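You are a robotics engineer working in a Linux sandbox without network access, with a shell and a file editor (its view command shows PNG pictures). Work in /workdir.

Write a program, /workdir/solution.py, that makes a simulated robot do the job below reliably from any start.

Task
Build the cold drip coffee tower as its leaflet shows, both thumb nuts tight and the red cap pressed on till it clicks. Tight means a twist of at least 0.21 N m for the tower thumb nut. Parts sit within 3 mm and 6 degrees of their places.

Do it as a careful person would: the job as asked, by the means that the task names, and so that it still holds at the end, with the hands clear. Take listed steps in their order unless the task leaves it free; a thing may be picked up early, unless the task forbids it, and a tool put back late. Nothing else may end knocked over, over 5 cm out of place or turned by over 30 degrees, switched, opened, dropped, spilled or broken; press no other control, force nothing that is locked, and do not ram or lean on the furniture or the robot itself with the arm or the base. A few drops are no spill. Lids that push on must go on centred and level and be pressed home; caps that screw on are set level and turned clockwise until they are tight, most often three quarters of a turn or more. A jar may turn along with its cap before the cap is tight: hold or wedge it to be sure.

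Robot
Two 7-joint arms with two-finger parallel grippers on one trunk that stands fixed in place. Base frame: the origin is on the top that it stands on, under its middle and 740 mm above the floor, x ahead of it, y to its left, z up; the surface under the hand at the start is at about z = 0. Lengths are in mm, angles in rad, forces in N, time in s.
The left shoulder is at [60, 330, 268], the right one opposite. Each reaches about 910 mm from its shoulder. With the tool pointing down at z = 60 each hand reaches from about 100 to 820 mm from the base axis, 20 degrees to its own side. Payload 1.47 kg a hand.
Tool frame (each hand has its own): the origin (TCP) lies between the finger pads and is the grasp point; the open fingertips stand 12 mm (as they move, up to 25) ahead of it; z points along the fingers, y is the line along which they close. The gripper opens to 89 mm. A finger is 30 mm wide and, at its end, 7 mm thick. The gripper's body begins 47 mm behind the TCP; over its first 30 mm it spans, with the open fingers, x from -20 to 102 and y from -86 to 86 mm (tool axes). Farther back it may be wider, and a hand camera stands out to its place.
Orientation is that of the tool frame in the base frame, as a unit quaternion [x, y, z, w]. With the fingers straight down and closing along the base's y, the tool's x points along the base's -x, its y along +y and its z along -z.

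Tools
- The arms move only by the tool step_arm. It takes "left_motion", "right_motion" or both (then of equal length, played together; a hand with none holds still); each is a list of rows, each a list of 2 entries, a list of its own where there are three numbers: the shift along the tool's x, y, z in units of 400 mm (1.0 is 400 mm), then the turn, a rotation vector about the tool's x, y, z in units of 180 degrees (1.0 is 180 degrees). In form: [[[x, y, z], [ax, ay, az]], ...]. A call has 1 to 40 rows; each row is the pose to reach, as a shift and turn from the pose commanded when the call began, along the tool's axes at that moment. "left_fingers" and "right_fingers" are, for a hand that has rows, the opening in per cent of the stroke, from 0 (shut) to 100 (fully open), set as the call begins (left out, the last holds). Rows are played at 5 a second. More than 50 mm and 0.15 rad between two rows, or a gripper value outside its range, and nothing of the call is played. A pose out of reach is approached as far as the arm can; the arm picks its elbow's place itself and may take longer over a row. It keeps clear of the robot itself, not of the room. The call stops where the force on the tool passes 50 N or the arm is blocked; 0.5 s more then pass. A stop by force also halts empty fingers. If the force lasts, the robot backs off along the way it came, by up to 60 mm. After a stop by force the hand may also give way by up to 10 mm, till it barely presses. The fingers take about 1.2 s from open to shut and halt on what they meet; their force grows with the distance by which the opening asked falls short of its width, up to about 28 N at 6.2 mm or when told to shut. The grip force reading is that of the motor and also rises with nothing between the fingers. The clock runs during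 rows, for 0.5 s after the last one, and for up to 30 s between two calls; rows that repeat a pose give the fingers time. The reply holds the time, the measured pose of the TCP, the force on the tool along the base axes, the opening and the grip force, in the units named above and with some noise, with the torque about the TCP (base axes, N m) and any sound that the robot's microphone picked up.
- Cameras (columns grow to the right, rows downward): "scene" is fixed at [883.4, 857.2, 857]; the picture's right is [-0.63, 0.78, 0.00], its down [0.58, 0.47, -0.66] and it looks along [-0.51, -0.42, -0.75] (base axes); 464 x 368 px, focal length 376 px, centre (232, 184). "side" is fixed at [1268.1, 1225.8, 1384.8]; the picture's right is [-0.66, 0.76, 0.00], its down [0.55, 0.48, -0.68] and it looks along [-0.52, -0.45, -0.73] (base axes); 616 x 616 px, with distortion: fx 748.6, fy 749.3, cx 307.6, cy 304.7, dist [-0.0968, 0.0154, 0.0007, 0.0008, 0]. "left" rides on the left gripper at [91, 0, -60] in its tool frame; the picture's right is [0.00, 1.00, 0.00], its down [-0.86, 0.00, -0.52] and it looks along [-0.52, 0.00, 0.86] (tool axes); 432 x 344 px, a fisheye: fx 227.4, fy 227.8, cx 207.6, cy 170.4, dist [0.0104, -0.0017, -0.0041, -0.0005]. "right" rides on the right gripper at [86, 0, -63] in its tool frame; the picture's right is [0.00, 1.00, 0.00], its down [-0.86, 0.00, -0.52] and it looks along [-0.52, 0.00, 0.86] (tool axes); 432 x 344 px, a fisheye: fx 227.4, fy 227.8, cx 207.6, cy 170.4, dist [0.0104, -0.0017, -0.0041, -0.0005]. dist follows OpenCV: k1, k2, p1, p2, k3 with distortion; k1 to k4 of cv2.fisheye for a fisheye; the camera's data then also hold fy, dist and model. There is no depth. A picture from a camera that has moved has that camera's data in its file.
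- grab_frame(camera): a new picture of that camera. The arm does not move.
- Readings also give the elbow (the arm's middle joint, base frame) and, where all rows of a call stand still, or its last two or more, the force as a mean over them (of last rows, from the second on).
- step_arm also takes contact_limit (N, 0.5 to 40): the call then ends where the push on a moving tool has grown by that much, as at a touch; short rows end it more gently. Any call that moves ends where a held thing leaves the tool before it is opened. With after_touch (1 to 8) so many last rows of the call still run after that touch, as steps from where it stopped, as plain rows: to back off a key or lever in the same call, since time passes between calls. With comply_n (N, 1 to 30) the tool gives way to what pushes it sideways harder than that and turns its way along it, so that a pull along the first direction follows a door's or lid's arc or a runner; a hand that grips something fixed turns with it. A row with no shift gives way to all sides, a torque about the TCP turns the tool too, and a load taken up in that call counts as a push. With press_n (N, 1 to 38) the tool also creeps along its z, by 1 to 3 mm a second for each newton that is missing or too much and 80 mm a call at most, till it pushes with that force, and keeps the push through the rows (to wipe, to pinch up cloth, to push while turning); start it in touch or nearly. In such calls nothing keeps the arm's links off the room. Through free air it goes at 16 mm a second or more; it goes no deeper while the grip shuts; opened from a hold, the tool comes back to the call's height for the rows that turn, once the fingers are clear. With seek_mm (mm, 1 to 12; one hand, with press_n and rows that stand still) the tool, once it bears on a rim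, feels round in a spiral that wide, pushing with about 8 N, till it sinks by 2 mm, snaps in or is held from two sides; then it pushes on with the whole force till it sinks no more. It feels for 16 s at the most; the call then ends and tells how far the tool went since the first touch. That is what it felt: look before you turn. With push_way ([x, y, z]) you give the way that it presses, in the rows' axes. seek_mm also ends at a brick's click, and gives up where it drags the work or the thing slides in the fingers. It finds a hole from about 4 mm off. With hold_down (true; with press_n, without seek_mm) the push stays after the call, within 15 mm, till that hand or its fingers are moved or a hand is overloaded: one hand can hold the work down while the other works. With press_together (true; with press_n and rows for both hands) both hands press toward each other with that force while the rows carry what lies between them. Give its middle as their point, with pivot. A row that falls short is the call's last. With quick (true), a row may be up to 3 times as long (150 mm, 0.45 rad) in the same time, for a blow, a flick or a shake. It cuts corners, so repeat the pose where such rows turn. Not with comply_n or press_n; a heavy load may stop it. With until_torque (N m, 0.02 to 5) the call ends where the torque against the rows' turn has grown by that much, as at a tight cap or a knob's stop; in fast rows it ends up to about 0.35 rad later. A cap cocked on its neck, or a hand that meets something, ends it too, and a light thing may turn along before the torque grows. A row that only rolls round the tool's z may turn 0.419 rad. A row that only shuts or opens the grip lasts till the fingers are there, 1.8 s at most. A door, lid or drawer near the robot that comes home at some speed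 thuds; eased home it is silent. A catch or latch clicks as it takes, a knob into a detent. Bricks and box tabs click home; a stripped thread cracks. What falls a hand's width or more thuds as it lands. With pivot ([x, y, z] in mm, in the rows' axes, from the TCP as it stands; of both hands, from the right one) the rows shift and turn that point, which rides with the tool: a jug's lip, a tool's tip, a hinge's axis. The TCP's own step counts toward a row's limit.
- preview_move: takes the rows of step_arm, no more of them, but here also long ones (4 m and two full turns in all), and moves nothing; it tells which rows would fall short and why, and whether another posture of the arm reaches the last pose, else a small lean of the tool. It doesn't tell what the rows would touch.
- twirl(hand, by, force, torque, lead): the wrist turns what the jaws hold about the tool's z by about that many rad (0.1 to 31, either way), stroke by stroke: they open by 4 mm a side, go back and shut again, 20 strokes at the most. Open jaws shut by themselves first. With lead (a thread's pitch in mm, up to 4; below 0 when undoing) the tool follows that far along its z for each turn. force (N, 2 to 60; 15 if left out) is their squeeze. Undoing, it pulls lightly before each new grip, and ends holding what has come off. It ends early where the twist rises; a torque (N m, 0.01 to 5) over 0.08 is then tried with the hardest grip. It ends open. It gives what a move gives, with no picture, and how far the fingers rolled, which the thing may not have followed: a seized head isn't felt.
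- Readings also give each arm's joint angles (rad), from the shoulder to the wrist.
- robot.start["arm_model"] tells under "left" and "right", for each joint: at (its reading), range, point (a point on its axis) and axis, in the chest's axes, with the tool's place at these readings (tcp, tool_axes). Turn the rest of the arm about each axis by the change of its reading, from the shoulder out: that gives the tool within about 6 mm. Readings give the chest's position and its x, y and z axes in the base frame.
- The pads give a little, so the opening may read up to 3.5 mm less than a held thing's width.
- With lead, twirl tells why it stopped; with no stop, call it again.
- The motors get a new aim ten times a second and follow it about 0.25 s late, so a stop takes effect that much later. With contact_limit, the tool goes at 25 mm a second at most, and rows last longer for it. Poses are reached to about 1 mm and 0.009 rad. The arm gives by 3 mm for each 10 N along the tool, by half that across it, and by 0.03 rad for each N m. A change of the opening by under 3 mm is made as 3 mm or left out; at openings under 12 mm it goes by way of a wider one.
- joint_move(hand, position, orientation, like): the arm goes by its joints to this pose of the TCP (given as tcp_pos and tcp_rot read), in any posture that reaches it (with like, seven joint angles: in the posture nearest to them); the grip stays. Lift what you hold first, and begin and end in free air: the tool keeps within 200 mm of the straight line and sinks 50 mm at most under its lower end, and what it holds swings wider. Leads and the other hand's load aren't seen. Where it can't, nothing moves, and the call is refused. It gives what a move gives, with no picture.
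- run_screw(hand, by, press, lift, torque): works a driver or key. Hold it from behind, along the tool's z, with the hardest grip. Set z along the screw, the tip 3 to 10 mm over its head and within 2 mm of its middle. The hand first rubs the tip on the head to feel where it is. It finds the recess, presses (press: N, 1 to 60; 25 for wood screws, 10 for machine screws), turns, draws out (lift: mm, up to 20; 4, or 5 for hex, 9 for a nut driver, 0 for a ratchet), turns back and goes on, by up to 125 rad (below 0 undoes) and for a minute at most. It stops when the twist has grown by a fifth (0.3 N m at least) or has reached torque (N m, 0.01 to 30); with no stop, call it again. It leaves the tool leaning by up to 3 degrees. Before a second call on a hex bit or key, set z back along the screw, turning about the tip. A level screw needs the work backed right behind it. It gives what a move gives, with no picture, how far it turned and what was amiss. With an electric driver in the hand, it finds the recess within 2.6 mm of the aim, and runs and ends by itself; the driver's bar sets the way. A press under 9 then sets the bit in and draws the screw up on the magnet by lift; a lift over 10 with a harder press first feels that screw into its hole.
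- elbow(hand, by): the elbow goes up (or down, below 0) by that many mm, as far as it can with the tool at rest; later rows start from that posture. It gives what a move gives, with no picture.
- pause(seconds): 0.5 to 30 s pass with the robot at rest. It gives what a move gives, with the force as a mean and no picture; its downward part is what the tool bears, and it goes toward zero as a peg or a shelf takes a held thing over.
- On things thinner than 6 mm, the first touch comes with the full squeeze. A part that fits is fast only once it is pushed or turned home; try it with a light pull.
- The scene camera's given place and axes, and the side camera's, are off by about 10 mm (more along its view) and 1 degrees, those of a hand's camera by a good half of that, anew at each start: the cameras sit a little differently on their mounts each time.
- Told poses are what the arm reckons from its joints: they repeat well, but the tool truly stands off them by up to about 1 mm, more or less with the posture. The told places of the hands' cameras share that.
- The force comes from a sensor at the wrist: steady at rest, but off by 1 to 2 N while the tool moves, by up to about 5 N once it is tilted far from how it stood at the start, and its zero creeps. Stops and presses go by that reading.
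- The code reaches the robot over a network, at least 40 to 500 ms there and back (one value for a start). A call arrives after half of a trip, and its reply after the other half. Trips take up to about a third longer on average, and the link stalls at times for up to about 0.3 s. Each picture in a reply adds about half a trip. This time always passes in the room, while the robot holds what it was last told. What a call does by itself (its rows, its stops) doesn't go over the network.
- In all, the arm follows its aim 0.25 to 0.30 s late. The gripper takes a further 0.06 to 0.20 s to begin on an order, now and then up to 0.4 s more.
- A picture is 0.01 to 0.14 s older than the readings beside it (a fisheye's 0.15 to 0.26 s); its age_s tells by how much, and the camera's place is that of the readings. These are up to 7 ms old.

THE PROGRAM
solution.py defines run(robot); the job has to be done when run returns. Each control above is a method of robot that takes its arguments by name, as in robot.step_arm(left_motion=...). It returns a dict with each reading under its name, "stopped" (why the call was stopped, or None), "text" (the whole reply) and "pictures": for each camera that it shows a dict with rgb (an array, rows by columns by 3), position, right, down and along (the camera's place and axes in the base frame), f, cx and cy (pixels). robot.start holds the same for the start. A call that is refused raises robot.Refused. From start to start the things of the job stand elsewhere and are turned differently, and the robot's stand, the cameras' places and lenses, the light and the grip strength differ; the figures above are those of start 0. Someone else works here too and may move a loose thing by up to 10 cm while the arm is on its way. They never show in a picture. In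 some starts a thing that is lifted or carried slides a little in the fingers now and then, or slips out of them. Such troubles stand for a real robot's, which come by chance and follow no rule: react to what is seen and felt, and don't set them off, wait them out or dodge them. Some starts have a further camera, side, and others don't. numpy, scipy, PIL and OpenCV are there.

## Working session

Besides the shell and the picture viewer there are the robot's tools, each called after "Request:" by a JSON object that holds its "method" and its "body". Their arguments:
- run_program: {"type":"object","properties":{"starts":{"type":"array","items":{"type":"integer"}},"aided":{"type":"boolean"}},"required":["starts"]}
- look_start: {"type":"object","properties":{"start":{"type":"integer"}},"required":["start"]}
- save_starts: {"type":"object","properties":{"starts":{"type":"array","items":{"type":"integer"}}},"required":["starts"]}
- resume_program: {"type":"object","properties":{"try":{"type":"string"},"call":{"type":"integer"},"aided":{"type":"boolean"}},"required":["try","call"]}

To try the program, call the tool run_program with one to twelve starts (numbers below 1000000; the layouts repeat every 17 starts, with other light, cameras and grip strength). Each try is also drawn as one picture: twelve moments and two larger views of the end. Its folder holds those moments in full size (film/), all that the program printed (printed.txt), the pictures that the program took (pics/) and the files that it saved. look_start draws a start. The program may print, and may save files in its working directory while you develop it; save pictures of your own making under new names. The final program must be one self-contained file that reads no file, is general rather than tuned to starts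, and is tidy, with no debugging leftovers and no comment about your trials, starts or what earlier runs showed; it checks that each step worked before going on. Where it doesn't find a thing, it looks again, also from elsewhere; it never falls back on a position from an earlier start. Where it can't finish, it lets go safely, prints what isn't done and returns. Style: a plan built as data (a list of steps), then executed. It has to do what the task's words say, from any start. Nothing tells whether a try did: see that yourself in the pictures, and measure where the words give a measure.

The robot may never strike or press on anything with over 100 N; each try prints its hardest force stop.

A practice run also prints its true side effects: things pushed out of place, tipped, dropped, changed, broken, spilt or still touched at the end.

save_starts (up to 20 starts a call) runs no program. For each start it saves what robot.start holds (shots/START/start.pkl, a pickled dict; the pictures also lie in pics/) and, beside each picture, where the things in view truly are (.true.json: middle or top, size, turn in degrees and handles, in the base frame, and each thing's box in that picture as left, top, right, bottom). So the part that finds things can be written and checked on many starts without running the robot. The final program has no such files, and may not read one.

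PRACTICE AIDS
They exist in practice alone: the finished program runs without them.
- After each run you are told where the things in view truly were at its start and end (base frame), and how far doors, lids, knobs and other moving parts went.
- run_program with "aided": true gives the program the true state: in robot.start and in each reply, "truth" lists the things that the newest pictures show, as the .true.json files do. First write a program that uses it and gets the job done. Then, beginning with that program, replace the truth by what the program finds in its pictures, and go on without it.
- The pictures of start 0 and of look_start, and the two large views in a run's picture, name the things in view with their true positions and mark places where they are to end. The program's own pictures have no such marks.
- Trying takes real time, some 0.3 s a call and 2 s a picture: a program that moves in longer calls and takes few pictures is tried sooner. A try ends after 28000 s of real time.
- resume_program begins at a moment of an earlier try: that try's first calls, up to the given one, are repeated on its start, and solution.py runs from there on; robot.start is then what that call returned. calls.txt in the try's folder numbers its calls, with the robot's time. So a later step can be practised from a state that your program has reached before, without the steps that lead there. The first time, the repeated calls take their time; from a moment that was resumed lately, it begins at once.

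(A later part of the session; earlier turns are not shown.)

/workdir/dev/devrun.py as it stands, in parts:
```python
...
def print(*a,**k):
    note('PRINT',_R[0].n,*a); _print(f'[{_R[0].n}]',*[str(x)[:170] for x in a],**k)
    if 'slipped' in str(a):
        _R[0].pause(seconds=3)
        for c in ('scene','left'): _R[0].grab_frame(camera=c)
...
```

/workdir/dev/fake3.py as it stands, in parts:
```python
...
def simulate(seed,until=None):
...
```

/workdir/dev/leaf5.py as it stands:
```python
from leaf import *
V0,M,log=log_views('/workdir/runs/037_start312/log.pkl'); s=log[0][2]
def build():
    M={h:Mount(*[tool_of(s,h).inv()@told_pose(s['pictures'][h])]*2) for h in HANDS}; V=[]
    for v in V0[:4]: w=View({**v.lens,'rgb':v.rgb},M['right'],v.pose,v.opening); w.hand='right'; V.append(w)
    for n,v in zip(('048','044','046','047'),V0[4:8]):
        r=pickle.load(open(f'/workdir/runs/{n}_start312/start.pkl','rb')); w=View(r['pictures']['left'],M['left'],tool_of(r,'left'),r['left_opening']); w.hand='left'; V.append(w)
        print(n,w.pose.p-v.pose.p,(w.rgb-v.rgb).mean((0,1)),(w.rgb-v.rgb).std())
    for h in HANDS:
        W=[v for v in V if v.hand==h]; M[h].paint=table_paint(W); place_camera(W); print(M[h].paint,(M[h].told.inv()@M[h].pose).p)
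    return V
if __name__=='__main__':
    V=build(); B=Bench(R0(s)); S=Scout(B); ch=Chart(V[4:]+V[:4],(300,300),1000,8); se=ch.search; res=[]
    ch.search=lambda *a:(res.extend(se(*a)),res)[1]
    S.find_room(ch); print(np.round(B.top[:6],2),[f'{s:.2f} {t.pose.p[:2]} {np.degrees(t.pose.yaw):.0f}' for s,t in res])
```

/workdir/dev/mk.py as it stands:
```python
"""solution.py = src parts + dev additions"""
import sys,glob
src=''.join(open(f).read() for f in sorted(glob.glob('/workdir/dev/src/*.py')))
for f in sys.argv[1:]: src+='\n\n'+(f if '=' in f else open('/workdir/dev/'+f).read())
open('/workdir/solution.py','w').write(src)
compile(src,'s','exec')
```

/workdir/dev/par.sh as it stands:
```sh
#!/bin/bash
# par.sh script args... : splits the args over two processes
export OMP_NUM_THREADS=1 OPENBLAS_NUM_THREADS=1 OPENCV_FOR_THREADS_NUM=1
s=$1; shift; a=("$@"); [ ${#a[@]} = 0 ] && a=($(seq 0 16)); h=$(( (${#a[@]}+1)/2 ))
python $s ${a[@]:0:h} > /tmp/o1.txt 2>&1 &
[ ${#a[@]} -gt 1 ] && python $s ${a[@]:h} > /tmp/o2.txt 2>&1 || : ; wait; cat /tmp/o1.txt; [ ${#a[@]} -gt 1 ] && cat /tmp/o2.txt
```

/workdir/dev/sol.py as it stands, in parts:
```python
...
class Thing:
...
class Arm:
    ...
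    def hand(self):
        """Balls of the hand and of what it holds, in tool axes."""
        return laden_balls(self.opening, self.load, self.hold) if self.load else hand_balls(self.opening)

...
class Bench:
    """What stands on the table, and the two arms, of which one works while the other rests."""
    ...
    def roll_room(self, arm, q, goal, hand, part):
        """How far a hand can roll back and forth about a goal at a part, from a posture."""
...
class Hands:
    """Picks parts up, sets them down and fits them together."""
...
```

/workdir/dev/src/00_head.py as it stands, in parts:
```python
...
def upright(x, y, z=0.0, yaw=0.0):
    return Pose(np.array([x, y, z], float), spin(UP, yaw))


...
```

```bash
cd /workdir/dev; cat > phantom.py <<'EOF'
from fake3 import *
import fake3
lay=layout
def ph(seed,B):
    lay(seed,B); B.furniture=[Thing('leaflet',upright(-12,476,0,np.radians(101)))]
fake3.layout=ph
rr=Bench.roll_room
sc=Hands.screw
def screw(s,arm,nut,middle,way):
    print('screw',arm.side,s.bench.cramped,np.round(s.bench.roll_room(arm,arm.q,middle,arm.hand(),nut),1),file=sys.stderr); return sc(s,arm,nut,middle,way)
Hands.screw=screw
simulate(int(sys.argv[1]))
EOF
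time python phantom.py 6
```

```text
FAIL 6 [268. 396.] [[9:tighten the nut on one post [array([387.,  68.])]: the wrist has no room to turn/no arm can get at the nut]] | 731s odd 0 cpu 18screw left False [0.2 0. ]
screw left False [0.  0.2]
screw left True [0. 0.]
screw left True [0.2 0. ]
screw left True [0.  0.2]
screw left True [0. 0.]
screw left True [0.2 0. ]
screw left False [1.4 1.4]

real	0m18.546s
user	0m18.209s
sys	0m0.371s
```

```bash
cd /workdir/dev; ./par.sh fake3.py 2 6; python leaf5.py | tail -1; cd ..; python dev/mk.py; cp solution.py dev/old/final_049.py; cp -r dev/src dev/old/src_049; md5sum solution.py; diff solution.py dev/old/final_035.py; awk 'length>130' solution.py | wc -l; grep -n -i -E "start [0-9]|trial[s ]|debug|truth|open\(" solution.py | head
```

```text
ok 2 [303. 313.] | 745s odd 0 cpu 16
ok 6 [268. 396.] | 803s odd 0 cpu 16
[195.08 359.85   0.01   1.   729.72 394.77] ['0.77 [-36. 620.] 101', '0.47 [-60. 684.] 104', '0.26 [-20. 548.] 104']
3b8af0725f785dc089ba00a77476cc05  solution.py
383d382
<     "column": lathe((0, 25, 66, 66, 0), (25, 330, 56, 56, 0)),
1506c1505
<         """The table top, the wall along its back edge and the leaflet's easel, which is as white as the arms' columns."""
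---
>         """The table top, the wall along its back edge and the leaflet's easel."""
1508,1509d1506
<         for arm in bench.arms:
<             chart.explain(Thing("column", upright(*arm.chain.shoulder[:2])))
0
654:    trials = [Thing(kind, pose) for pose in poses]
655:    scores = [agreement(fit([(view, trial) for view in views], {trial: spread}, others, spans)) for trial in trials]
656:    return max(scores), trials[np.argmax(scores)].pose
1533:            trials = [trial for poses in stances(kind, fallen)
1534:                      for trial in chart.search(kind, poses, allowed, 5 if COLOURS[kind] is BRASS else 2)]
1535:            for score, thing in sorted(trials, key=lambda trial: -trial[0]):
```

Request:
{"method": "run_program", "body": {"starts": [312,324,325,326,327,328,329,330,331,332,333,334], "aided": false}}

```text
start 312: the program ran to its end; ended at 984 s after 606 calls; force stops 0; side effects: none; picture: runs/049_start312/film.png
truly, at the start (base frame, mm): drip tower base middle [267.0, 394.0, 106.0], turned -9.0 degrees; amber carafe middle [379.0, 143.0, 33.0], turned 176.0 degrees; tower shelf middle [88.0, 187.0, 6.0], turned 147.0 degrees; white filter cup middle [521.0, 60.0, 27.0], turned 17.0 degrees; stemmed sieve middle [417.0, 272.0, 32.0], turned 159.0 degrees; black drip spreader middle [279.0, 180.0, 8.0], turned -4.0 degrees; brass post sleeve middle [341.0, 258.0, 33.0], turned 20.0 degrees; brass post sleeve middle [454.0, 568.0, 33.0], turned -66.0 degrees; tower shelf middle [311.0, 564.0, 6.0], turned -154.0 degrees; clear water jar middle [287.0, 707.0, 34.0], turned -104.0 degrees; drip valve middle [396.0, 752.0, 44.0], turned -170.0 degrees; wooden jar lid middle [473.0, 698.0, 8.0], turned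 -81.0 degrees; tower thumb nut middle [387.0, 69.0, 8.0], turned 102.0 degrees; tower thumb nut middle [439.0, 393.0, 8.0], turned -140.0 degrees; red valve cap middle [522.0, 420.0, 8.0], turned -32.0 degrees
truly, at the end (base frame, mm): drip tower base middle [267.0, 394.0, 106.0], turned -9.0 degrees; amber carafe middle [267.0, 393.0, 53.0], turned -133.0 degrees; tower shelf middle [268.0, 394.0, 190.0], turned -9.0 degrees; white filter cup middle [267.0, 395.0, 119.0], turned 157.0 degrees; stemmed sieve middle [268.0, 395.0, 128.0], turned -165.0 degrees; black drip spreader middle [268.0, 395.0, 147.0], turned 62.0 degrees; brass post sleeve middle [336.0, 384.0, 151.0], turned 41.0 degrees; brass post sleeve middle [197.0, 405.0, 151.0], turned 91.0 degrees; tower shelf middle [267.0, 395.0, 112.0], turned -9.0 degrees; clear water jar middle [267.0, 394.0, 212.0], turned -113.0 degrees; drip valve middle [268.0, 395.0, 226.0], turned -163.0 degrees; wooden jar lid middle [267.0, 394.0, 248.0], turned -69.0 degrees; tower thumb nut middle [198.0, 405.0, 203.0], turned 179.0 degrees; tower thumb nut middle [336.0, 384.0, 203.0], turned -122.0 degrees; red valve cap middle [268.0, 395.0, 270.0], turned 5.0 degrees
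The tower is built.

start 324: the program ran to its end; ended at 933 s after 538 calls; force stops 0; side effects: none; picture: runs/049_start324/film.png
truly, at the start (base frame, mm): drip tower base middle [350.0, 310.0, 106.0], turned -87.0 degrees; amber carafe middle [235.0, 379.0, 33.0], turned 177.0 degrees; tower shelf middle [289.0, 96.0, 6.0], turned 78.0 degrees; white filter cup middle [464.0, -2.0, 27.0], turned -77.0 degrees; stemmed sieve middle [375.0, -57.0, 32.0], turned 177.0 degrees; black drip spreader middle [505.0, 241.0, 8.0], turned -123.0 degrees; brass post sleeve middle [492.0, 568.0, 33.0], turned 162.0 degrees; brass post sleeve middle [385.0, 84.0, 33.0], turned 103.0 degrees; tower shelf middle [240.0, 563.0, 6.0], turned -75.0 degrees; clear water jar middle [427.0, 491.0, 34.0], turned -112.0 degrees; drip valve middle [463.0, 405.0, 44.0], turned -148.0 degrees; wooden jar lid middle [425.0, 724.0, 8.0], turned -95.0 degrees; tower thumb nut middle [162.0, 276.0, 8.0], turned -110.0 degrees; tower thumb nut middle [529.0, 425.0, 8.0], turned -178.0 degrees; red valve cap middle [395.0, 624.0, 8.0], turned 122.0 degrees
truly, at the end (base frame, mm): drip tower base middle [350.0, 310.0, 106.0], turned -87.0 degrees; amber carafe middle [351.0, 311.0, 53.0], turned 164.0 degrees; tower shelf middle [351.0, 310.0, 112.0], turned -87.0 degrees; white filter cup middle [351.0, 311.0, 119.0], turned -44.0 degrees; stemmed sieve middle [350.0, 310.0, 128.0], turned -135.0 degrees; black drip spreader middle [351.0, 311.0, 147.0], turned -91.0 degrees; brass post sleeve middle [347.0, 381.0, 151.0], turned 145.0 degrees; brass post sleeve middle [354.0, 240.0, 151.0], turned 121.0 degrees; tower shelf middle [350.0, 311.0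, 190.0], turned -88.0 degrees; clear water jar middle [350.0, 310.0, 212.0], turned -139.0 degrees; drip valve middle [350.0, 310.0, 226.0], turned -161.0 degrees; wooden jar lid middle [350.0, 310.0, 248.0], turned -153.0 degrees; tower thumb nut middle [353.0, 240.0, 203.0], turned -96.0 degrees; tower thumb nut middle [347.0, 380.0, 203.0], turned 102.0 degrees; red valve cap middle [350.0, 310.0, 270.0], turned 49.0 degrees
set the cup: the cup is not where it was
The tower is built.

start 325: the program ran to its end; ended at 972 s after 593 calls; force stops 0; side effects: none; picture: runs/049_start325/film.png
truly, at the start (base frame, mm): drip tower base middle [303.0, 314.0, 106.0], turned 91.0 degrees; amber carafe middle [469.0, 355.0, 33.0], turned 87.0 degrees; tower shelf middle [509.0, 41.0, 6.0], turned 87.0 degrees; white filter cup middle [471.0, 232.0, 27.0], turned -121.0 degrees; stemmed sieve middle [169.0, 302.0, 32.0], turned 168.0 degrees; black drip spreader middle [386.0, -53.0, 8.0], turned -170.0 degrees; brass post sleeve middle [202.0, 219.0, 33.0], turned 166.0 degrees; brass post sleeve middle [206.0, 405.0, 33.0], turned -25.0 degrees; tower shelf middle [285.0, 566.0, 6.0], turned 175.0 degrees; clear water jar middle [435.0, 517.0, 34.0], turned 140.0 degrees; drip valve middle [537.0, 316.0, 44.0], turned 130.0 degrees; wooden jar lid middle [504.0, 778.0, 8.0], turned -63.0 degrees; tower thumb nut middle [413.0, 64.0, 8.0], turned -153.0 degrees; tower thumb nut middle [297.0, 706.0, 8.0], turned -56.0 degrees; red valve cap middle [373.0, 704.0, 8.0], turned -156.0 degrees; cold drip tower leaflet middle [36.0, 652.0, 133.0], turned 100.0 degrees
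truly, at the end (base frame, mm): drip tower base middle [302.0, 314.0, 106.0], turned 91.0 degrees; amber carafe middle [302.0, 314.0, 53.0], turned 96.0 degrees; tower shelf middle [302.0, 314.0, 190.0], turned 90.0 degrees; white filter cup middle [302.0, 315.0, 119.0], turned -151.0 degrees; stemmed sieve middle [302.0, 315.0, 128.0], turned 159.0 degrees; black drip spreader middle [302.0, 315.0, 147.0], turned -154.0 degrees; brass post sleeve middle [301.0, 384.0, 151.0], turned -141.0 degrees; brass post sleeve middle [304.0, 244.0, 151.0], turned -54.0 degrees; tower shelf middle [302.0, 315.0, 112.0], turned 90.0 degrees; clear water jar middle [302.0, 315.0, 212.0], turned 141.0 degrees; drip valve middle [302.0, 315.0, 226.0], turned -169.0 degrees; wooden jar lid middle [302.0, 314.0, 248.0], turned -74.0 degrees; tower thumb nut middle [303.0, 244.0, 203.0], turned -116.0 degrees; tower thumb nut middle [301.0, 384.0, 203.0], turned -155.0 degrees; red valve cap middle [302.0, 315.0, 270.0], turned -170.0 degrees; cold drip tower leaflet middle [36.0, 652.0, 133.0], turned 100.0 degrees
The tower is built.

start 326: the program ran to its end; ended at 992 s after 622 calls; force stops 0; side effects: none; picture: runs/049_start326/film.png
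truly, at the start (base frame, mm): drip tower base middle [273.0, 327.0, 106.0], turned -75.0 degrees; amber carafe middle [255.0, 32.0, 33.0], turned -116.0 degrees; tower shelf middle [128.0, 131.0, 6.0], turned -178.0 degrees; white filter cup middle [101.0, -48.0, 27.0], turned -142.0 degrees; stemmed sieve middle [190.0, -66.0, 32.0], turned -8.0 degrees; black drip spreader middle [407.0, -37.0, 8.0], turned 167.0 degrees; brass post sleeve middle [338.0, -109.0, 33.0], turned 160.0 degrees; brass post sleeve middle [403.0, 138.0, 33.0], turned 127.0 degrees; tower shelf middle [512.0, 213.0, 6.0], turned 60.0 degrees; clear water jar middle [705.0, 365.0, 34.0], turned -87.0 degrees; drip valve middle [771.0, 407.0, 44.0], turned 118.0 degrees; wooden jar lid middle [669.0, 574.0, 8.0], turned -128.0 degrees; tower thumb nut middle [432.0, 50.0, 8.0], turned -110.0 degrees; tower thumb nut middle [472.0, 424.0, 8.0], turned 31.0 degrees; red valve cap middle [583.0, 137.0, 8.0], turned -73.0 degrees; cold drip tower leaflet middle [421.0, 658.0, 133.0], turned 44.0 degrees
truly, at the end (base frame, mm): drip tower base middle [274.0, 327.0, 106.0], turned -75.0 degrees; amber carafe middle [274.0, 327.0, 53.0], turned -53.0 degrees; tower shelf middle [274.0, 327.0, 112.0], turned -75.0 degrees; white filter cup middle [275.0, 327.0, 119.0], turned -37.0 degrees; stemmed sieve middle [274.0, 326.0, 128.0], turned 82.0 degrees; black drip spreader middle [274.0, 327.0, 147.0], turned -114.0 degrees; brass post sleeve middle [255.0, 394.0, 151.0], turned -113.0 degrees; brass post sleeve middle [292.0, 259.0, 151.0], turned 173.0 degrees; tower shelf middle [273.0, 326.0, 190.0], turned 105.0 degrees; clear water jar middle [273.0, 327.0, 212.0], turned -70.0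 degrees; drip valve middle [274.0, 327.0, 226.0], turned -106.0 degrees; wooden jar lid middle [274.0, 326.0, 248.0], turned -127.0 degrees; tower thumb nut middle [255.0, 394.0, 203.0], turned -27.0 degrees; tower thumb nut middle [292.0, 259.0, 203.0], turned 55.0 degrees; red valve cap middle [274.0, 327.0, 270.0], turned -28.0 degrees; cold drip tower leaflet middle [421.0, 658.0, 133.0], turned 44.0 degrees
The tower is built.

start 327: the program ran to its end; ended at 1022 s after 626 calls; force stops 0; side effects: none; picture: runs/049_start327/film.png
truly, at the start (base frame, mm): drip tower base middle [263.0, 292.0, 106.0], turned -156.0 degrees; amber carafe middle [213.0, 444.0, 33.0], turned -164.0 degrees; tower shelf middle [123.0, 122.0, 6.0], turned -173.0 degrees; white filter cup middle [284.0, 37.0, 27.0], turned -81.0 degrees; stemmed sieve middle [450.0, 364.0, 32.0], turned -34.0 degrees; black drip spreader middle [411.0, 60.0, 8.0], turned -88.0 degrees; brass post sleeve middle [494.0, 526.0, 33.0], turned 75.0 degrees; brass post sleeve middle [481.0, 634.0, 33.0], turned -55.0 degrees; tower shelf middle [328.0, 595.0, 6.0], turned -5.0 degrees; clear water jar middle [486.0, 211.0, 34.0], turned -164.0 degrees; drip valve middle [261.0, 714.0, 44.0], turned 40.0 degrees; wooden jar lid middle [521.0, 753.0, 8.0], turned -156.0 degrees; tower thumb nut middle [332.0, 152.0, 8.0], turned 179.0 degrees; tower thumb nut middle [517.0, 466.0, 8.0], turned 147.0 degrees; red valve cap middle [265.0, 520.0, 8.0], turned 141.0 degrees
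truly, at the end (base frame, mm): drip tower base middle [263.0, 293.0, 106.0], turned -155.0 degrees; amber carafe middle [263.0, 293.0, 53.0], turned 175.0 degrees; tower shelf middle [263.0, 292.0, 112.0], turned -156.0 degrees; white filter cup middle [264.0, 292.0, 119.0], turned -71.0 degrees; stemmed sieve middle [263.0, 292.0, 128.0], turned -85.0 degrees; black drip spreader middle [264.0, 293.0, 147.0], turned -63.0 degrees; brass post sleeve middle [199.0, 264.0, 151.0], turned 2.0 degrees; brass post sleeve middle [327.0, 321.0, 151.0], turned -121.0 degrees; tower shelf middle [263.0, 293.0, 190.0], turned -156.0 degrees; clear water jar middle [263.0, 292.0, 212.0], turned 127.0 degrees; drip valve middle [263.0, 292.0, 226.0], turned -41.0 degrees; wooden jar lid middle [263.0, 292.0, 248.0], turned 124.0 degrees; tower thumb nut middle [199.0, 264.0, 203.0], turned -178.0 degrees; tower thumb nut middle [326.0, 322.0, 203.0], turned 103.0 degrees; red valve cap middle [263.0, 292.0, 270.0], turned 60.0 degrees; cold drip tower leaflet middle [58.0, 730.0, 133.0], turned 95.0 degrees
set the jar: the jar is not where it was
The tower is built.

start 328: the program ran to its end; ended at 1049 s after 533 calls; force stops 0; side effects: none; picture: runs/049_start328/film.png
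truly, at the start (base frame, mm): drip tower base middle [313.0, 115.0, 106.0], turned -175.0 degrees; amber carafe middle [364.0, 0.0, 33.0], turned 177.0 degrees; tower shelf middle [217.0, -191.0, 6.0], turned -93.0 degrees; white filter cup middle [138.0, -46.0, 27.0], turned 96.0 degrees; stemmed sieve middle [330.0, -94.0, 32.0], turned 165.0 degrees; black drip spreader middle [333.0, -226.0, 8.0], turned 170.0 degrees; brass post sleeve middle [303.0, 316.0, 33.0], turned 77.0 degrees; brass post sleeve middle [304.0, -9.0, 33.0], turned 171.0 degrees; tower shelf middle [245.0, 461.0, 6.0], turned -103.0 degrees; clear water jar middle [147.0, 48.0, 34.0], turned 56.0 degrees; drip valve middle [190.0, 588.0, 44.0], turned -4.0 degrees; wooden jar lid middle [150.0, 234.0, 8.0], turned -110.0 degrees; tower thumb nut middle [312.0, -294.0, 8.0], turned -1.0 degrees; tower thumb nut middle [54.0, 181.0, 8.0], turned 123.0 degrees; red valve cap middle [375.0, 438.0, 8.0], turned 144.0 degrees
truly, at the end (base frame, mm): drip tower base middle [313.0, 116.0, 106.0], turned -175.0 degrees; amber carafe middle [313.0, 115.0, 53.0], turned 137.0 degrees; tower shelf middle [313.0, 116.0, 112.0], turned -176.0 degrees; white filter cup middle [313.0, 116.0, 119.0], turned 131.0 degrees; stemmed sieve middle [313.0, 116.0, 128.0], turned -176.0 degrees; black drip spreader middle [313.0, 115.0, 147.0], turned -141.0 degrees; brass post sleeve middle [383.0, 122.0, 151.0], turned 41.0 degrees; brass post sleeve middle [243.0, 110.0, 151.0], turned -170.0 degrees; tower shelf middle [313.0, 116.0, 190.0], turned -176.0 degrees; clear water jar middle [313.0, 115.0, 212.0], turned 91.0 degrees; drip valve middle [313.0, 115.0, 226.0], turned -104.0 degrees; wooden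 jar lid middle [312.0, 114.0, 248.0], turned 14.0 degrees; tower thumb nut middle [382.0, 121.0, 203.0], turned 27.0 degrees; tower thumb nut middle [243.0, 110.0, 203.0], turned 167.0 degrees; red valve cap middle [313.0, 115.0, 270.0], turned 91.0 degrees
The tower is built.

start 329: the program ran to its end; ended at 1079 s after 651 calls; force stops 0; side effects: none; picture: runs/049_start329/film.png
truly, at the start (base frame, mm): drip tower base middle [267.0, 394.0, 106.0], turned -9.0 degrees; amber carafe middle [379.0, 143.0, 33.0], turned 176.0 degrees; tower shelf middle [88.0, 187.0, 6.0], turned 147.0 degrees; white filter cup middle [521.0, 60.0, 27.0], turned 17.0 degrees; stemmed sieve middle [417.0, 272.0, 32.0], turned 159.0 degrees; black drip spreader middle [279.0, 180.0, 8.0], turned -4.0 degrees; brass post sleeve middle [341.0, 258.0, 33.0], turned 20.0 degrees; brass post sleeve middle [454.0, 568.0, 33.0], turned -66.0 degrees; tower shelf middle [311.0, 564.0, 6.0], turned -154.0 degrees; clear water jar middle [287.0, 707.0, 34.0], turned -104.0 degrees; drip valve middle [396.0, 752.0, 44.0], turned -170.0 degrees; wooden jar lid middle [473.0, 698.0, 8.0], turned -81.0 degrees; tower thumb nut middle [387.0, 69.0, 8.0], turned 102.0 degrees; tower thumb nut middle [439.0, 393.0, 8.0], turned -140.0 degrees; red valve cap middle [522.0, 420.0, 8.0], turned -32.0 degrees
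truly, at the end (base frame, mm): drip tower base middle [267.0, 395.0, 106.0], turned -9.0 degrees; amber carafe middle [267.0, 394.0, 53.0], turned -133.0 degrees; tower shelf middle [266.0, 395.0, 190.0], turned -9.0 degrees; white filter cup middle [267.0, 396.0, 119.0], turned 174.0 degrees; stemmed sieve middle [267.0, 396.0, 128.0], turned -164.0 degrees; black drip spreader middle [267.0, 396.0, 147.0], turned 62.0 degrees; brass post sleeve middle [336.0, 384.0, 151.0], turned 45.0 degrees; brass post sleeve middle [198.0, 405.0, 151.0], turned 92.0 degrees; tower shelf middle [267.0, 395.0, 112.0], turned -9.0 degrees; clear water jar middle [267.0, 395.0, 212.0], turned -113.0 degrees; drip valve middle [267.0, 395.0, 226.0], turned -160.0 degrees; wooden jar lid middle [268.0, 395.0, 248.0], turned -74.0 degrees; tower thumb nut middle [198.0, 405.0, 203.0], turned 176.0 degrees; tower thumb nut middle [336.0, 384.0, 203.0], turned -125.0 degrees; red valve cap middle [267.0, 395.0, 270.0], turned 4.0 degrees
set the cup: the cup slipped out of the fingers
The tower is built.

start 330: the program ran to its end; ended at 982 s after 537 calls; force stops 0; side effects: none; picture: runs/049_start330/film.png
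truly, at the start (base frame, mm): drip tower base middle [532.0, 228.0, 106.0], turned 123.0 degrees; amber carafe middle [174.0, 261.0, 33.0], turned -62.0 degrees; tower shelf middle [-17.0, 169.0, 6.0], turned 36.0 degrees; white filter cup middle [272.0, -91.0, 27.0], turned 53.0 degrees; stemmed sieve middle [299.0, 17.0, 32.0], turned 105.0 degrees; black drip spreader middle [133.0, 158.0, 8.0], turned -49.0 degrees; brass post sleeve middle [199.0, 27.0, 33.0], turned 10.0 degrees; brass post sleeve middle [635.0, 315.0, 33.0], turned -99.0 degrees; tower shelf middle [557.0, 484.0, 6.0], turned -137.0 degrees; clear water jar middle [357.0, 350.0, 34.0], turned 0.0 degrees; drip valve middle [444.0, 382.0, 44.0], turned -104.0 degrees; wooden jar lid middle [461.0, 108.0, 8.0], turned -41.0 degrees; tower thumb nut middle [311.0, 127.0, 8.0], turned 46.0 degrees; tower thumb nut middle [221.0, 82.0, 8.0], turned -8.0 degrees; red valve cap middle [693.0, 390.0, 8.0], turned -23.0 degrees; cold drip tower leaflet middle [326.0, 602.0, 133.0], turned 53.0 degrees
truly, at the end (base frame, mm): drip tower base middle [532.0, 227.0, 106.0], turned 123.0 degrees; amber carafe middle [532.0, 227.0, 53.0], turned -119.0 degrees; tower shelf middle [531.0, 227.0, 190.0], turned 123.0 degrees; white filter cup middle [532.0, 227.0, 119.0], turned 116.0 degrees; stemmed sieve middle [533.0, 228.0, 128.0], turned 152.0 degrees; black drip spreader middle [533.0, 227.0, 147.0], turned -43.0 degrees; brass post sleeve middle [494.0, 286.0, 151.0], turned 70.0 degrees; brass post sleeve middle [570.0, 169.0, 151.0], turned -113.0 degrees; tower shelf middle [532.0, 227.0, 112.0], turned -58.0 degrees; clear water jar middle [532.0, 228.0, 212.0], turned -12.0 degrees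; drip valve middle [532.0, 228.0, 226.0], turned -142.0 degrees; wooden jar lid middle [532.0, 228.0, 248.0], turned -8.0 degrees; tower thumb nut middle [570.0, 169.0, 203.0], turned 59.0 degrees; tower thumb nut middle [493.0, 286.0, 203.0], turned 39.0 degrees; red valve cap middle [532.0, 228.0, 270.0], turned -35.0 degrees; cold drip tower leaflet middle [326.0, 602.0, 133.0], turned 53.0 degrees
The tower is built.

start 331: the program ran to its end; ended at 925 s after 519 calls; force stops 0; side effects: none; picture: runs/049_start331/film.png
truly, at the start (base frame, mm): drip tower base middle [285.0, 299.0, 106.0], turned 43.0 degrees; amber carafe middle [149.0, 140.0, 33.0], turned -170.0 degrees; tower shelf middle [398.0, -65.0, 6.0], turned 18.0 degrees; white filter cup middle [397.0, 106.0, 27.0], turned -143.0 degrees; stemmed sieve middle [468.0, 313.0, 32.0], turned 139.0 degrees; black drip spreader middle [545.0, 120.0, 8.0], turned -37.0 degrees; brass post sleeve middle [262.0, 93.0, 33.0], turned 178.0 degrees; brass post sleeve middle [467.0, 461.0, 33.0], turned 32.0 degrees; tower shelf middle [339.0, 512.0, 6.0], turned -33.0 degrees; clear water jar middle [527.0, 599.0, 34.0], turned 63.0 degrees; drip valve middle [405.0, 786.0, 44.0], turned 29.0 degrees; wooden jar lid middle [541.0, 447.0, 8.0], turned -125.0 degrees; tower thumb nut middle [213.0, 479.0, 8.0], turned -22.0 degrees; tower thumb nut middle [332.0, 714.0, 8.0], turned -101.0 degrees; red valve cap middle [466.0, 397.0, 8.0], turned 78.0 degrees
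truly, at the end (base frame, mm): drip tower base middle [285.0, 300.0, 106.0], turned 43.0 degrees; amber carafe middle [285.0, 299.0, 53.0], turned -141.0 degrees; tower shelf middle [285.0, 300.0, 190.0], turned 43.0 degrees; white filter cup middle [286.0, 300.0, 119.0], turned -160.0 degrees; stemmed sieve middle [285.0, 300.0, 128.0], turned 92.0 degrees; black drip spreader middle [285.0, 300.0, 147.0], turned -54.0 degrees; brass post sleeve middle [234.0, 252.0, 151.0], turned -175.0 degrees; brass post sleeve middle [336.0, 348.0, 151.0], turned 6.0 degrees; tower shelf middle [286.0, 299.0, 112.0], turned -137.0 degrees; clear water jar middle [285.0, 300.0, 212.0], turned -14.0 degrees; drip valve middle [286.0, 299.0, 226.0], turned -168.0 degrees; wooden jar lid middle [285.0, 300.0, 248.0], turned -156.0 degrees; tower thumb nut middle [234.0, 252.0, 203.0], turned -28.0 degrees; tower thumb nut middle [336.0, 347.0, 203.0], turned -153.0 degrees; red valve cap middle [286.0, 299.0, 270.0], turned 16.0 degrees; cold drip tower leaflet middle [43.0, 670.0, 133.0], turned 96.0 degrees
The tower is built.

start 332: the program ran to its end; ended at 649 s after 400 calls; force stops 0; side effects: none; picture: runs/049_start332/film.png
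truly, at the start (base frame, mm): drip tower base middle [274.0, 402.0, 106.0], turned -171.0 degrees; amber carafe middle [510.0, 292.0, 33.0], turned -43.0 degrees; tower shelf middle [222.0, 43.0, 6.0], turned -77.0 degrees; white filter cup middle [505.0, -33.0, 27.0], turned 33.0 degrees; stemmed sieve middle [337.0, 133.0, 32.0], turned 110.0 degrees; black drip spreader middle [392.0, -32.0, 8.0], turned -70.0 degrees; brass post sleeve middle [191.0, 211.0, 33.0], turned -148.0 degrees; brass post sleeve middle [520.0, 522.0, 33.0], turned 127.0 degrees; tower shelf middle [244.0, 705.0, 6.0], turned -134.0 degrees; clear water jar middle [405.0, 701.0, 34.0], turned -61.0 degrees; drip valve middle [468.0, 549.0, 44.0], turned 1.0 degrees; wooden jar lid middle [496.0, 430.0, 8.0], turned 145.0 degrees; tower thumb nut middle [297.0, 263.0, 8.0], turned 85.0 degrees; tower thumb nut middle [315.0, 543.0, 8.0], turned 152.0 degrees; red valve cap middle [488.0, 687.0, 8.0], turned -100.0 degrees; cold drip tower leaflet middle [13.0, 637.0, 133.0], turned 82.0 degrees
truly, at the end (base frame, mm): drip tower base middle [259.0, 392.0, 106.0], turned -166.0 degrees; amber carafe middle [259.0, 391.0, 53.0], turned 76.0 degrees; tower shelf middle [260.0, 391.0, 190.0], turned -166.0 degrees; white filter cup middle [259.0, 393.0, 119.0], turned 107.0 degrees; stemmed sieve middle [259.0, 393.0, 128.0], turned -160.0 degrees; black drip spreader middle [259.0, 393.0, 148.0], turned 17.0 degrees; brass post sleeve middle [192.0, 375.0, 151.0], turned -87.0 degrees; brass post sleeve middle [327.0, 408.0, 151.0], turned 124.0 degrees; tower shelf middle [259.0, 392.0, 112.0], turned 14.0 degrees; clear water jar middle [405.0, 701.0, 34.0], turned -61.0 degrees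; drip valve middle [468.0, 549.0, 44.0], turned 1.0 degrees; wooden jar lid middle [496.0, 430.0, 8.0], turned 145.0 degrees; tower thumb nut middle [191.0, 375.0, 204.0], turned -22.0 degrees; tower thumb nut middle [315.0, 543.0, 8.0], turned 152.0 degrees; red valve cap middle [488.0, 687.0, 8.0], turned -100.0 degrees
tighten the nut on one post: the fingers shut to 0 mm on the nut
tighten the nut on one post: the nut is not to be seen on its post
tighten the nut on one post: the nut is not to be seen on its post
tighten the nut on one post: the nut is not to be seen on its post
tighten the nut on one post: the nut is not to be seen on its post
tighten the nut on one post: the nut is not to be seen on its post
tighten the nut on one post: the nut is not to be seen on its post
tighten the nut on one post: the nut is not to be seen on its post
tighten the nut on one post: the nut is not to be seen on its post
tighten the nut on one post: the nut is not to be seen on its post
Stopped: gave up after 10 tries.
Not done: tighten the nut on one post; set the nut on the other post; tighten the nut on the other post; set the jar; set the valve; set the lid; set the cap; press the cap

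start 333: the program ran to its end; ended at 2946 s after 1645 calls; force stops 0; side effects: none; picture: runs/049_start333/film.png
truly, at the start (base frame, mm): drip tower base middle [195.0, 2.0, 106.0], turned 174.0 degrees; amber carafe middle [319.0, -176.0, 33.0], turned -22.0 degrees; tower shelf middle [-49.0, -188.0, 6.0], turned 44.0 degrees; white filter cup middle [357.0, -84.0, 27.0], turned 5.0 degrees; stemmed sieve middle [241.0, -383.0, 32.0], turned 81.0 degrees; black drip spreader middle [394.0, -309.0, 8.0], turned 79.0 degrees; brass post sleeve middle [371.0, 96.0, 33.0], turned -48.0 degrees; brass post sleeve middle [322.0, 339.0, 33.0], turned 74.0 degrees; tower shelf middle [168.0, 255.0, 6.0], turned 90.0 degrees; clear water jar middle [296.0, 180.0, 34.0], turned -146.0 degrees; drip valve middle [348.0, -2.0, 44.0], turned -144.0 degrees; wooden jar lid middle [213.0, 438.0, 8.0], turned -172.0 degrees; tower thumb nut middle [179.0, -101.0, 8.0], turned 164.0 degrees; tower thumb nut middle [422.0, 210.0, 8.0], turned 112.0 degrees; red valve cap middle [356.0, 423.0, 8.0], turned 171.0 degrees
truly, at the end (base frame, mm): drip tower base middle [196.0, 3.0, 106.0], turned 174.0 degrees; amber carafe middle [195.0, 2.0, 53.0], turned 32.0 degrees; tower shelf middle [195.0, 3.0, 190.0], turned 173.0 degrees; white filter cup middle [196.0, 2.0, 119.0], turned 28.0 degrees; stemmed sieve middle [196.0, 2.0, 128.0], turned 179.0 degrees; black drip spreader middle [196.0, 3.0, 147.0], turned 148.0 degrees; brass post sleeve middle [265.0, -5.0, 151.0], turned -69.0 degrees; brass post sleeve middle [126.0, 10.0, 151.0], turned -6.0 degrees; tower shelf middle [196.0, 3.0, 112.0], turned 173.0 degrees; clear water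 jar middle [195.0, 3.0, 212.0], turned -137.0 degrees; drip valve middle [196.0, 3.0, 226.0], turned -120.0 degrees; wooden jar lid middle [196.0, 3.0, 248.0], turned 62.0 degrees; tower thumb nut middle [265.0, -5.0, 203.0], turned -147.0 degrees; tower thumb nut middle [126.0, 10.0, 203.0], turned -147.0 degrees; red valve cap middle [196.0, 3.0, 270.0], turned 89.0 degrees
set the nut on the other post: the nut slipped out of the fingers
set the nut on the other post: no arm can stand the nut up
set the nut on the other post: the nut does not stay upright
set the nut on the other post: the nut does not stay upright
set the nut on the other post: the nut does not stay upright
set the nut on the other post: the nut does not stay upright
set the nut on the other post: the nut does not stay upright
set the nut on the other post: the nut slipped out of the fingers
The tower is built.

start 334: the program ran to its end; ended at 1125 s after 585 calls; force stops 0; side effects: none; picture: runs/049_start334/film.png
truly, at the start (base frame, mm): drip tower base middle [281.0, 324.0, 106.0], turned -133.0 degrees; amber carafe middle [388.0, 48.0, 33.0], turned 10.0 degrees; tower shelf middle [140.0, 140.0, 6.0], turned -121.0 degrees; white filter cup middle [234.0, 45.0, 27.0], turned -166.0 degrees; stemmed sieve middle [319.0, -58.0, 32.0], turned -29.0 degrees; black drip spreader middle [170.0, -127.0, 8.0], turned 60.0 degrees; brass post sleeve middle [418.0, 221.0, 33.0], turned 47.0 degrees; brass post sleeve middle [598.0, 167.0, 33.0], turned -44.0 degrees; tower shelf middle [556.0, 310.0, 6.0], turned -131.0 degrees; clear water jar middle [693.0, 409.0, 34.0], turned 86.0 degrees; drip valve middle [717.0, 327.0, 44.0], turned -105.0 degrees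; wooden jar lid middle [579.0, 490.0, 8.0], turned 107.0 degrees; tower thumb nut middle [402.0, 275.0, 8.0], turned -114.0 degrees; tower thumb nut middle [517.0, 69.0, 8.0], turned 77.0 degrees; red valve cap middle [686.0, 279.0, 8.0], turned -99.0 degrees; cold drip tower leaflet middle [449.0, 656.0, 133.0], turned 42.0 degrees
truly, at the end (base frame, mm): drip tower base middle [280.0, 324.0, 106.0], turned -133.0 degrees; amber carafe middle [281.0, 325.0, 53.0], turned 71.0 degrees; tower shelf middle [280.0, 324.0, 112.0], turned -134.0 degrees; white filter cup middle [280.0, 324.0, 119.0], turned -89.0 degrees; stemmed sieve middle [281.0, 324.0, 128.0], turned 62.0 degrees; black drip spreader middle [280.0, 324.0, 147.0], turned 151.0 degrees; brass post sleeve middle [232.0, 274.0, 151.0], turned 70.0 degrees; brass post sleeve middle [328.0, 375.0, 151.0], turned -6.0 degrees; tower shelf middle [280.0, 324.0, 190.0], turned -134.0 degrees; clear water jar middle [281.0, 324.0, 212.0], turned 102.0 degrees; drip valve middle [281.0, 324.0, 226.0], turned -88.0 degrees; wooden jar lid middle [280.0, 324.0, 248.0], turned 113.0 degrees; tower thumb nut middle [232.0, 273.0, 203.0], turned -104.0 degrees; tower thumb nut middle [328.0, 375.0, 203.0], turned 116.0 degrees; red valve cap middle [281.0, 324.0, 270.0], turned -82.0 degrees; cold drip tower leaflet middle [449.0, 656.0, 133.0], turned 42.0 degrees
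The tower is built.
```

```bash
cd /workdir/runs/049_start332; ls; ls pics | tail -40 | tr '\n' ' '; wc -l calls.txt; sed -n 285,345p calls.txt | cut -c1-260
```

```text
calls.txt
film
film.png
pics
printed.txt
solution.py
266_left.json 266_left.png 277_left.json 277_left.png 279_left.json 279_left.png 284_left.json 284_left.png 298_left.json 298_left.png 300_left.json 300_left.png 304_left.json 304_left.png 308_left.json 308_left.png 310_left.json 310_left.png 318_left.json 318_left.png 324_left.json 324_left.png 396_left.json 396_left.png 401_left.json 401_left.png 406_left.json 406_left.png 412_left.json 412_left.png 417_left.json 417_left.png 422_left.json 422_left.png 427_left.json 427_left.png 432_left.json 432_left.png 437_left.json 437_left.png 400 calls.txt
285 452.9 s step_arm
286 455.1 s step_arm
287 457.6 s step_arm
288 459.4 s step_arm
289 461.2 s step_arm
290 464.1 s step_arm
291 465.9 s step_arm
292 468.2 s step_arm
293 471.0 s step_arm
294 472.9 s step_arm
295 475.5 s step_arm
296 478.9 s step_arm
297 480.8 s step_arm
298 482.6 s step_arm
299 485.9 s step_arm
300 487.5 s step_arm
301 489.4 s step_arm
302 492.7 s step_arm
303 494.6 s step_arm
304 496.8 s step_arm
305 500.1 s step_arm
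306 501.7 s step_arm
307 504.0 s step_arm
308 507.1 s step_arm
309 508.7 s step_arm
310 510.7 s step_arm
311 514.2 s step_arm
312 516.1 s step_arm
313 517.9 s step_arm
314 520.9 s step_arm
315 522.8 s step_arm
316 524.6 s step_arm
317 527.7 s step_arm
318 529.3 s step_arm
319 531.6 s step_arm
320 534.4 s step_arm
321 536.0 s step_arm
322 538.3 s step_arm
323 541.1 s step_arm
324 543.0 s step_arm
325 545.6 s step_arm
326 548.5 s step_arm
327 550.2 s step_arm
328 552.5 s step_arm
329 555.6 s step_arm
330 557.2 s step_arm
331 559.5 s step_arm
332 562.6 s step_arm
333 563.9 s step_arm
334 569.3 s step_arm
335 572.6 s step_arm
336 573.8 s step_arm
337 578.5 s step_arm
338 579.3 s step_arm
339 580.2 s step_arm
340 581.0 s step_arm
341 581.9 s step_arm
342 584.8 s step_arm
343 586.0 s step_arm
344 587.5 s step_arm
345 588.8 s joint_move
```

View /workdir/runs/049_start332/film.png

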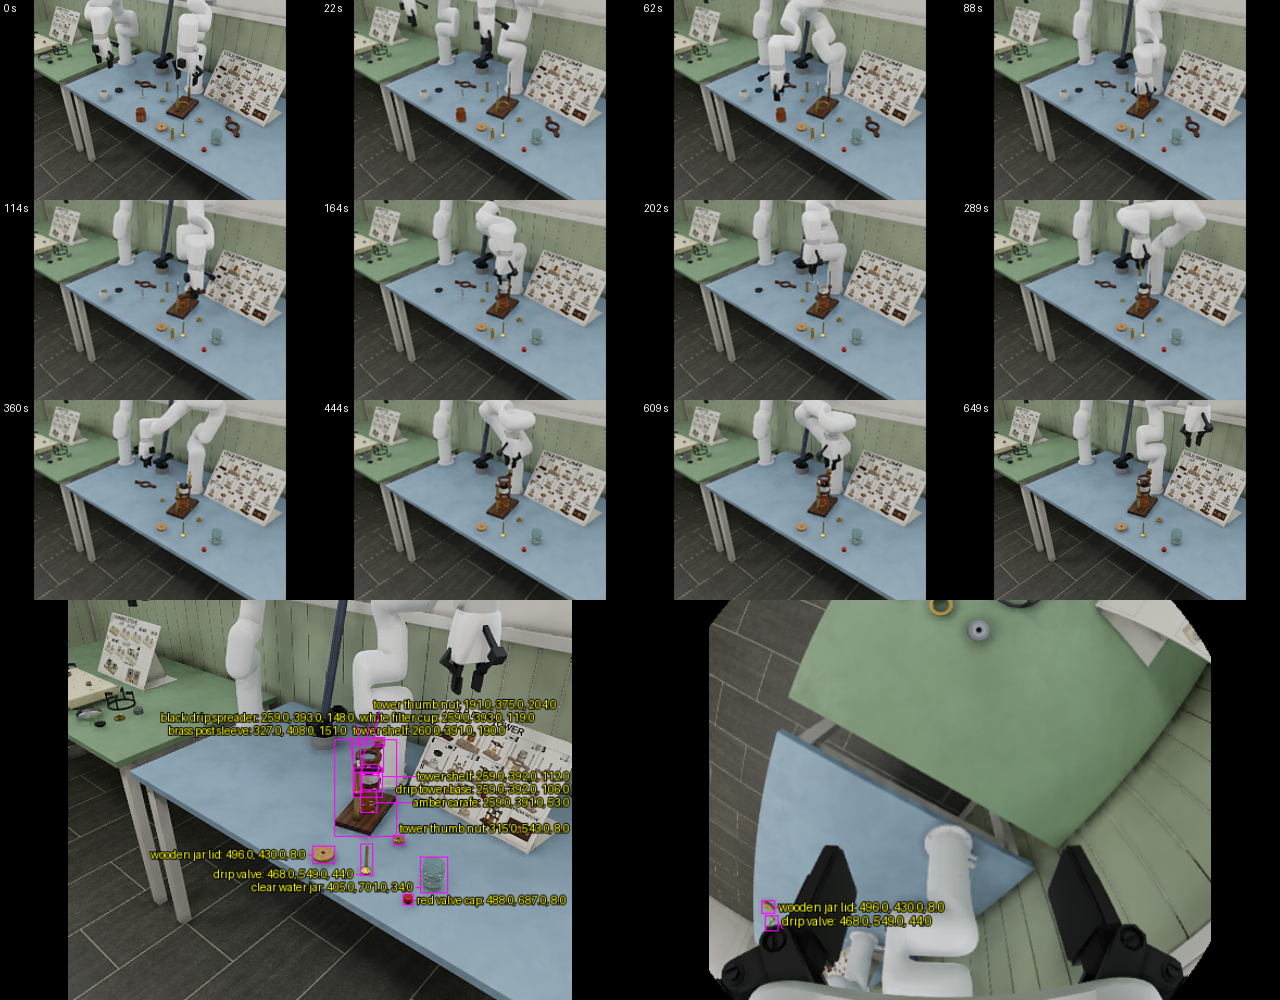

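```bash
cd /workdir/runs/049_start332; grep -n grab_frame calls.txt | tail -18 | tr '\n' ' '; echo; sed -n 245,284p calls.txt | tr '\n' ';'; echo;  sed -n 345,400p calls.txt | tr '\n' ';'; ls film; python - <<'EOF'
import cv2,numpy as np
ims=[cv2.imread(f'pics/{n}_left.png') for n in (310,318,324,396,401,437)]
ims=[cv2.resize(i,None,fx=1.3,fy=1.3,interpolation=cv2.INTER_CUBIC) for i in ims]
cv2.imwrite('/tmp/m.png',np.vstack([np.hstack(ims[:3]),np.hstack(ims[3:])]))
EOF
cat /workdir/dev/rec.py /workdir/dev/devrun.py
```

```text
240:240 389.1 s grab_frame 245:245 397.8 s grab_frame 258:258 414.8 s grab_frame 260:260 417.1 s grab_frame 263:263 421.8 s grab_frame 267:267 429.4 s grab_frame 269:269 431.8 s grab_frame 277:277 441.9 s grab_frame 282:282 446.9 s grab_frame 349:349 593.7 s grab_frame 354:354 598.8 s grab_frame 359:359 604.0 s grab_frame 364:364 609.2 s grab_frame 369:369 614.4 s grab_frame 374:374 619.5 s grab_frame 379:379 624.7 s grab_frame 384:384 629.8 s grab_frame 389:389 635.0 s grab_frame 
245 397.8 s grab_frame;246 399.2 s step_arm;247 400.5 s joint_move;248 401.8 s joint_move;249 402.9 s joint_move;250 404.1 s joint_move;251 406.0 s joint_move;252 407.2 s joint_move;253 408.3 s joint_move;254 409.5 s joint_move;255 410.9 s joint_move;256 412.8 s joint_move;257 414.6 s step_arm;258 414.8 s grab_frame;259 417.0 s step_arm;260 417.1 s grab_frame;261 419.3 s step_arm;262 421.7 s step_arm;263 421.8 s grab_frame;264 423.1 s step_arm;265 428.2 s step_arm;266 429.3 s pause;267 429.4 s grab_frame;268 431.7 s step_arm;269 431.8 s grab_frame;270 432.9 s step_arm;271 434.4 s step_arm;272 435.2 s step_arm;273 436.2 s step_arm;274 438.5 s step_arm;275 440.2 s step_arm;276 441.8 s step_arm;277 441.9 s grab_frame;278 443.4 s step_arm;279 444.4 s joint_move;280 445.6 s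 step_arm;281 446.9 s step_arm;282 446.9 s grab_frame;283 449.2 s step_arm;284 451.1 s step_arm;
345 588.8 s joint_move;346 590.1 s joint_move;347 592.3 s step_arm;348 593.6 s step_arm;349 593.7 s grab_frame;350 595.4 s step_arm;351 596.2 s joint_move;352 597.5 s step_arm;353 598.7 s step_arm;354 598.8 s grab_frame;355 600.5 s step_arm;356 601.4 s joint_move;357 602.6 s step_arm;358 603.9 s step_arm;359 604.0 s grab_frame;360 605.8 s step_arm;361 606.6 s joint_move;362 607.9 s step_arm;363 609.1 s step_arm;364 609.2 s grab_frame;365 610.9 s step_arm;366 611.8 s joint_move;367 613.0 s step_arm;368 614.2 s step_arm;369 614.4 s grab_frame;370 616.1 s step_arm;371 617.0 s joint_move;372 618.2 s step_arm;373 619.4 s step_arm;374 619.5 s grab_frame;375 621.3 s step_arm;376 622.1 s joint_move;377 623.4 s step_arm;378 624.6 s step_arm;379 624.7 s grab_frame;380 626.4 s step_arm;381 627.3 s joint_move;382 628.5 s step_arm;383 629.7 s step_arm;384 629.8 s grab_frame;385 631.5 s step_arm;386 632.4 s joint_move;387 633.6 s step_arm;388 634.9 s step_arm;389 635.0 s grab_frame;390 636.1 s step_arm;391 637.2 s joint_move;392 638.5 s joint_move;393 639.7 s joint_move;394 641.1 s joint_move;395 642.3 s joint_move;396 643.5 s joint_move;397 644.8 s joint_move;398 646.0 s joint_move;399 647.6 s joint_move;400 648.9 s joint_move;00_0s.png
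01_22s.png
02_62s.png
03_88s.png
04_114s.png
05_164s.png
06_202s.png
07_289s.png
08_360s.png
09_444s.png
10_609s.png
11_649s.png
import pickle, time as _time
REPLAY=None
class Rec:
    """development recorder; with REPLAY=(run folder, call) it feeds the logged replies first"""
    def __init__(s, robot):
        s._r=robot; s.Refused=robot.Refused; s.old=[]; s.start=robot.start
        if REPLAY:
            log=[]
            with open(f'/workdir/runs/{REPLAY[0]}/log.pkl','rb') as f:
                while len(log)<=REPLAY[1]: log.append(pickle.load(f))
            s.start=log[0][2]; s.old=log[1:]
        s.log=[]; s.f=open('log.pkl','wb'); s.add(('start',{},s.start))
    def add(s,e): s.log.append((e[0],None,{'truth':e[2].get('truth',[])})); pickle.dump(e,s.f); s.f.flush()
    def __getattr__(s,name):
        f=getattr(s._r,name)
        def g(**kw):
            if s.old:
                n,k,r=s.old.pop(0)
                assert n==name,(n,name,len(s.log))
                if not s.old: print('---- live from here',flush=True)
            else:
                try: r=f(**kw)
                except s.Refused as e: r={'refused':str(e)}
            s.add((name,kw,r))
            if 'refused' in r: raise s.Refused(r['refused'])
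            return r
        return g
    @property
    def n(s): return len(s.log)-1
np.set_printoptions(precision=1, suppress=True, linewidth=200)
_run=run; _carry=Builder.carry_out; STOP=None; SKIP=set(); _R=[None]; _B=[None]
def note(*a): open('notes.txt','a').write(' '.join(map(str,a))+'\n')
_KEY={'base':'base','carafe':'carafe','shelf':'shelf','cup':'cup','sieve':'sieve','spreader':'spreader','sleeve':'sleeve','nut':'nut','jar':'water jar','valve':'drip valve','lid':'lid','cap':'cap'}
def true_of(kind,p):
    for n,k,r in _R[0].log[::-1]:
        if n=='grab_frame':
            T=[t for t in r.get('truth',[]) if t['name'].endswith(_KEY[kind])]
            if not T: return '(no truth)'
            t=min(T,key=lambda t:np.linalg.norm(np.r_[t['centre'][:2],t['foot_top_z'][0]]-p)); return f"err {p-np.r_[t['centre'][:2],t['foot_top_z'][0]]} true z {t['foot_top_z'][0]} tilt {t['tilt']}"
def _dump(tag,**k):
    B=_B[0].bench; P=lambda p:None if p is None else (p.p,p.R)
    with open('looks.pkl','ab') as f: pickle.dump(dict(tag=tag,n=_R[0].n,tower=[(t.kind,P(t.pose)) for t in B.tower],loose=[(t.kind,P(t.pose)) for t in B.loose],furniture=[(t.kind,P(t.pose)) for t in B.furniture],top=B.top,room=B.room,missing=list(B.missing),arms=[dict(mount=P(a.mount.pose),paint=a.mount.paint,hold=P(a.hold),load=a.load and B.loose.index(a.load) if a.load in B.loose else None,rest=a.rest) for a in B.arms],**k),f)
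def _wrap(cls,name,say):
    f=getattr(cls,name)
    def g(self,*a,**k):
        if name in('inspect','sight_load','confirm','sight'): _dump(name)
        r=f(self,*a,**k); note('  ',_R[0].n,name,*say(self,r,*a)); return r
    setattr(cls,name,g)
_wrap(Builder,'inspect',lambda s,r,arm,part,*a:(part.kind,round(float(r[0]),2),'seen-thought',r[1].p-part.pose.p,true_of(part.kind,r[1].p)))
_wrap(Hands,'sight_load',lambda s,r,arm,*a:(round(float(r),2),'hold',arm.hold.p,'tilt',round(np.degrees(arm.load.pose.tilt),1),true_of(arm.load.kind,arm.load.pose.p)))
_wrap(Hands,'confirm',lambda s,r,arm,part:(arm.side,true_of(part.kind,part.pose.p)))
_wrap(Hands,'sight',lambda s,r,arm,step:('place-base',r.p-s.place_of(step).p,'base',true_of('base',s.bench.base.pose.p)))
_wrap(Hands,'lower',lambda s,r,arm,*a:(round(float(r),1),'F',arm.read('contact_force')))
_wrap(Hands,'carry',lambda s,r,arm,*a:(arm.side,np.round(arm.q,1)))
def _co(self,step):
    R=self.bench.link.robot; _B[0]=self
    if STOP and str(step).startswith(STOP): raise Trouble('dev stop')
    note(f'== {R.n} {self.bench.link.reading["time_s"]:.0f}s {step}'); _dump('step',step=str(step))
    if step.kind in SKIP: return
    try: return _carry(self,step)
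    except Trouble as e:
        print('GAVE UP',step,e)
        raise
        SKIP.update({'cup':['sieve','spreader'],'jar':['valve','lid','cap'],'valve':['cap'],'cap':['cap']}.get(step.kind,[]))
        if step.kind=='nut' and step.action=='set': SKIP.add('nut')
        self.empty_hands()
Builder.carry_out=_co
_print=print
def print(*a,**k):
    note('PRINT',_R[0].n,*a); _print(f'[{_R[0].n}]',*[str(x)[:170] for x in a],**k)
    if 'slipped' in str(a):
        _R[0].pause(seconds=3)
        for c in ('scene','left'): _R[0].grab_frame(camera=c)
def run(robot):
    _R[0]=Rec(robot)
    _run(_R[0])
```

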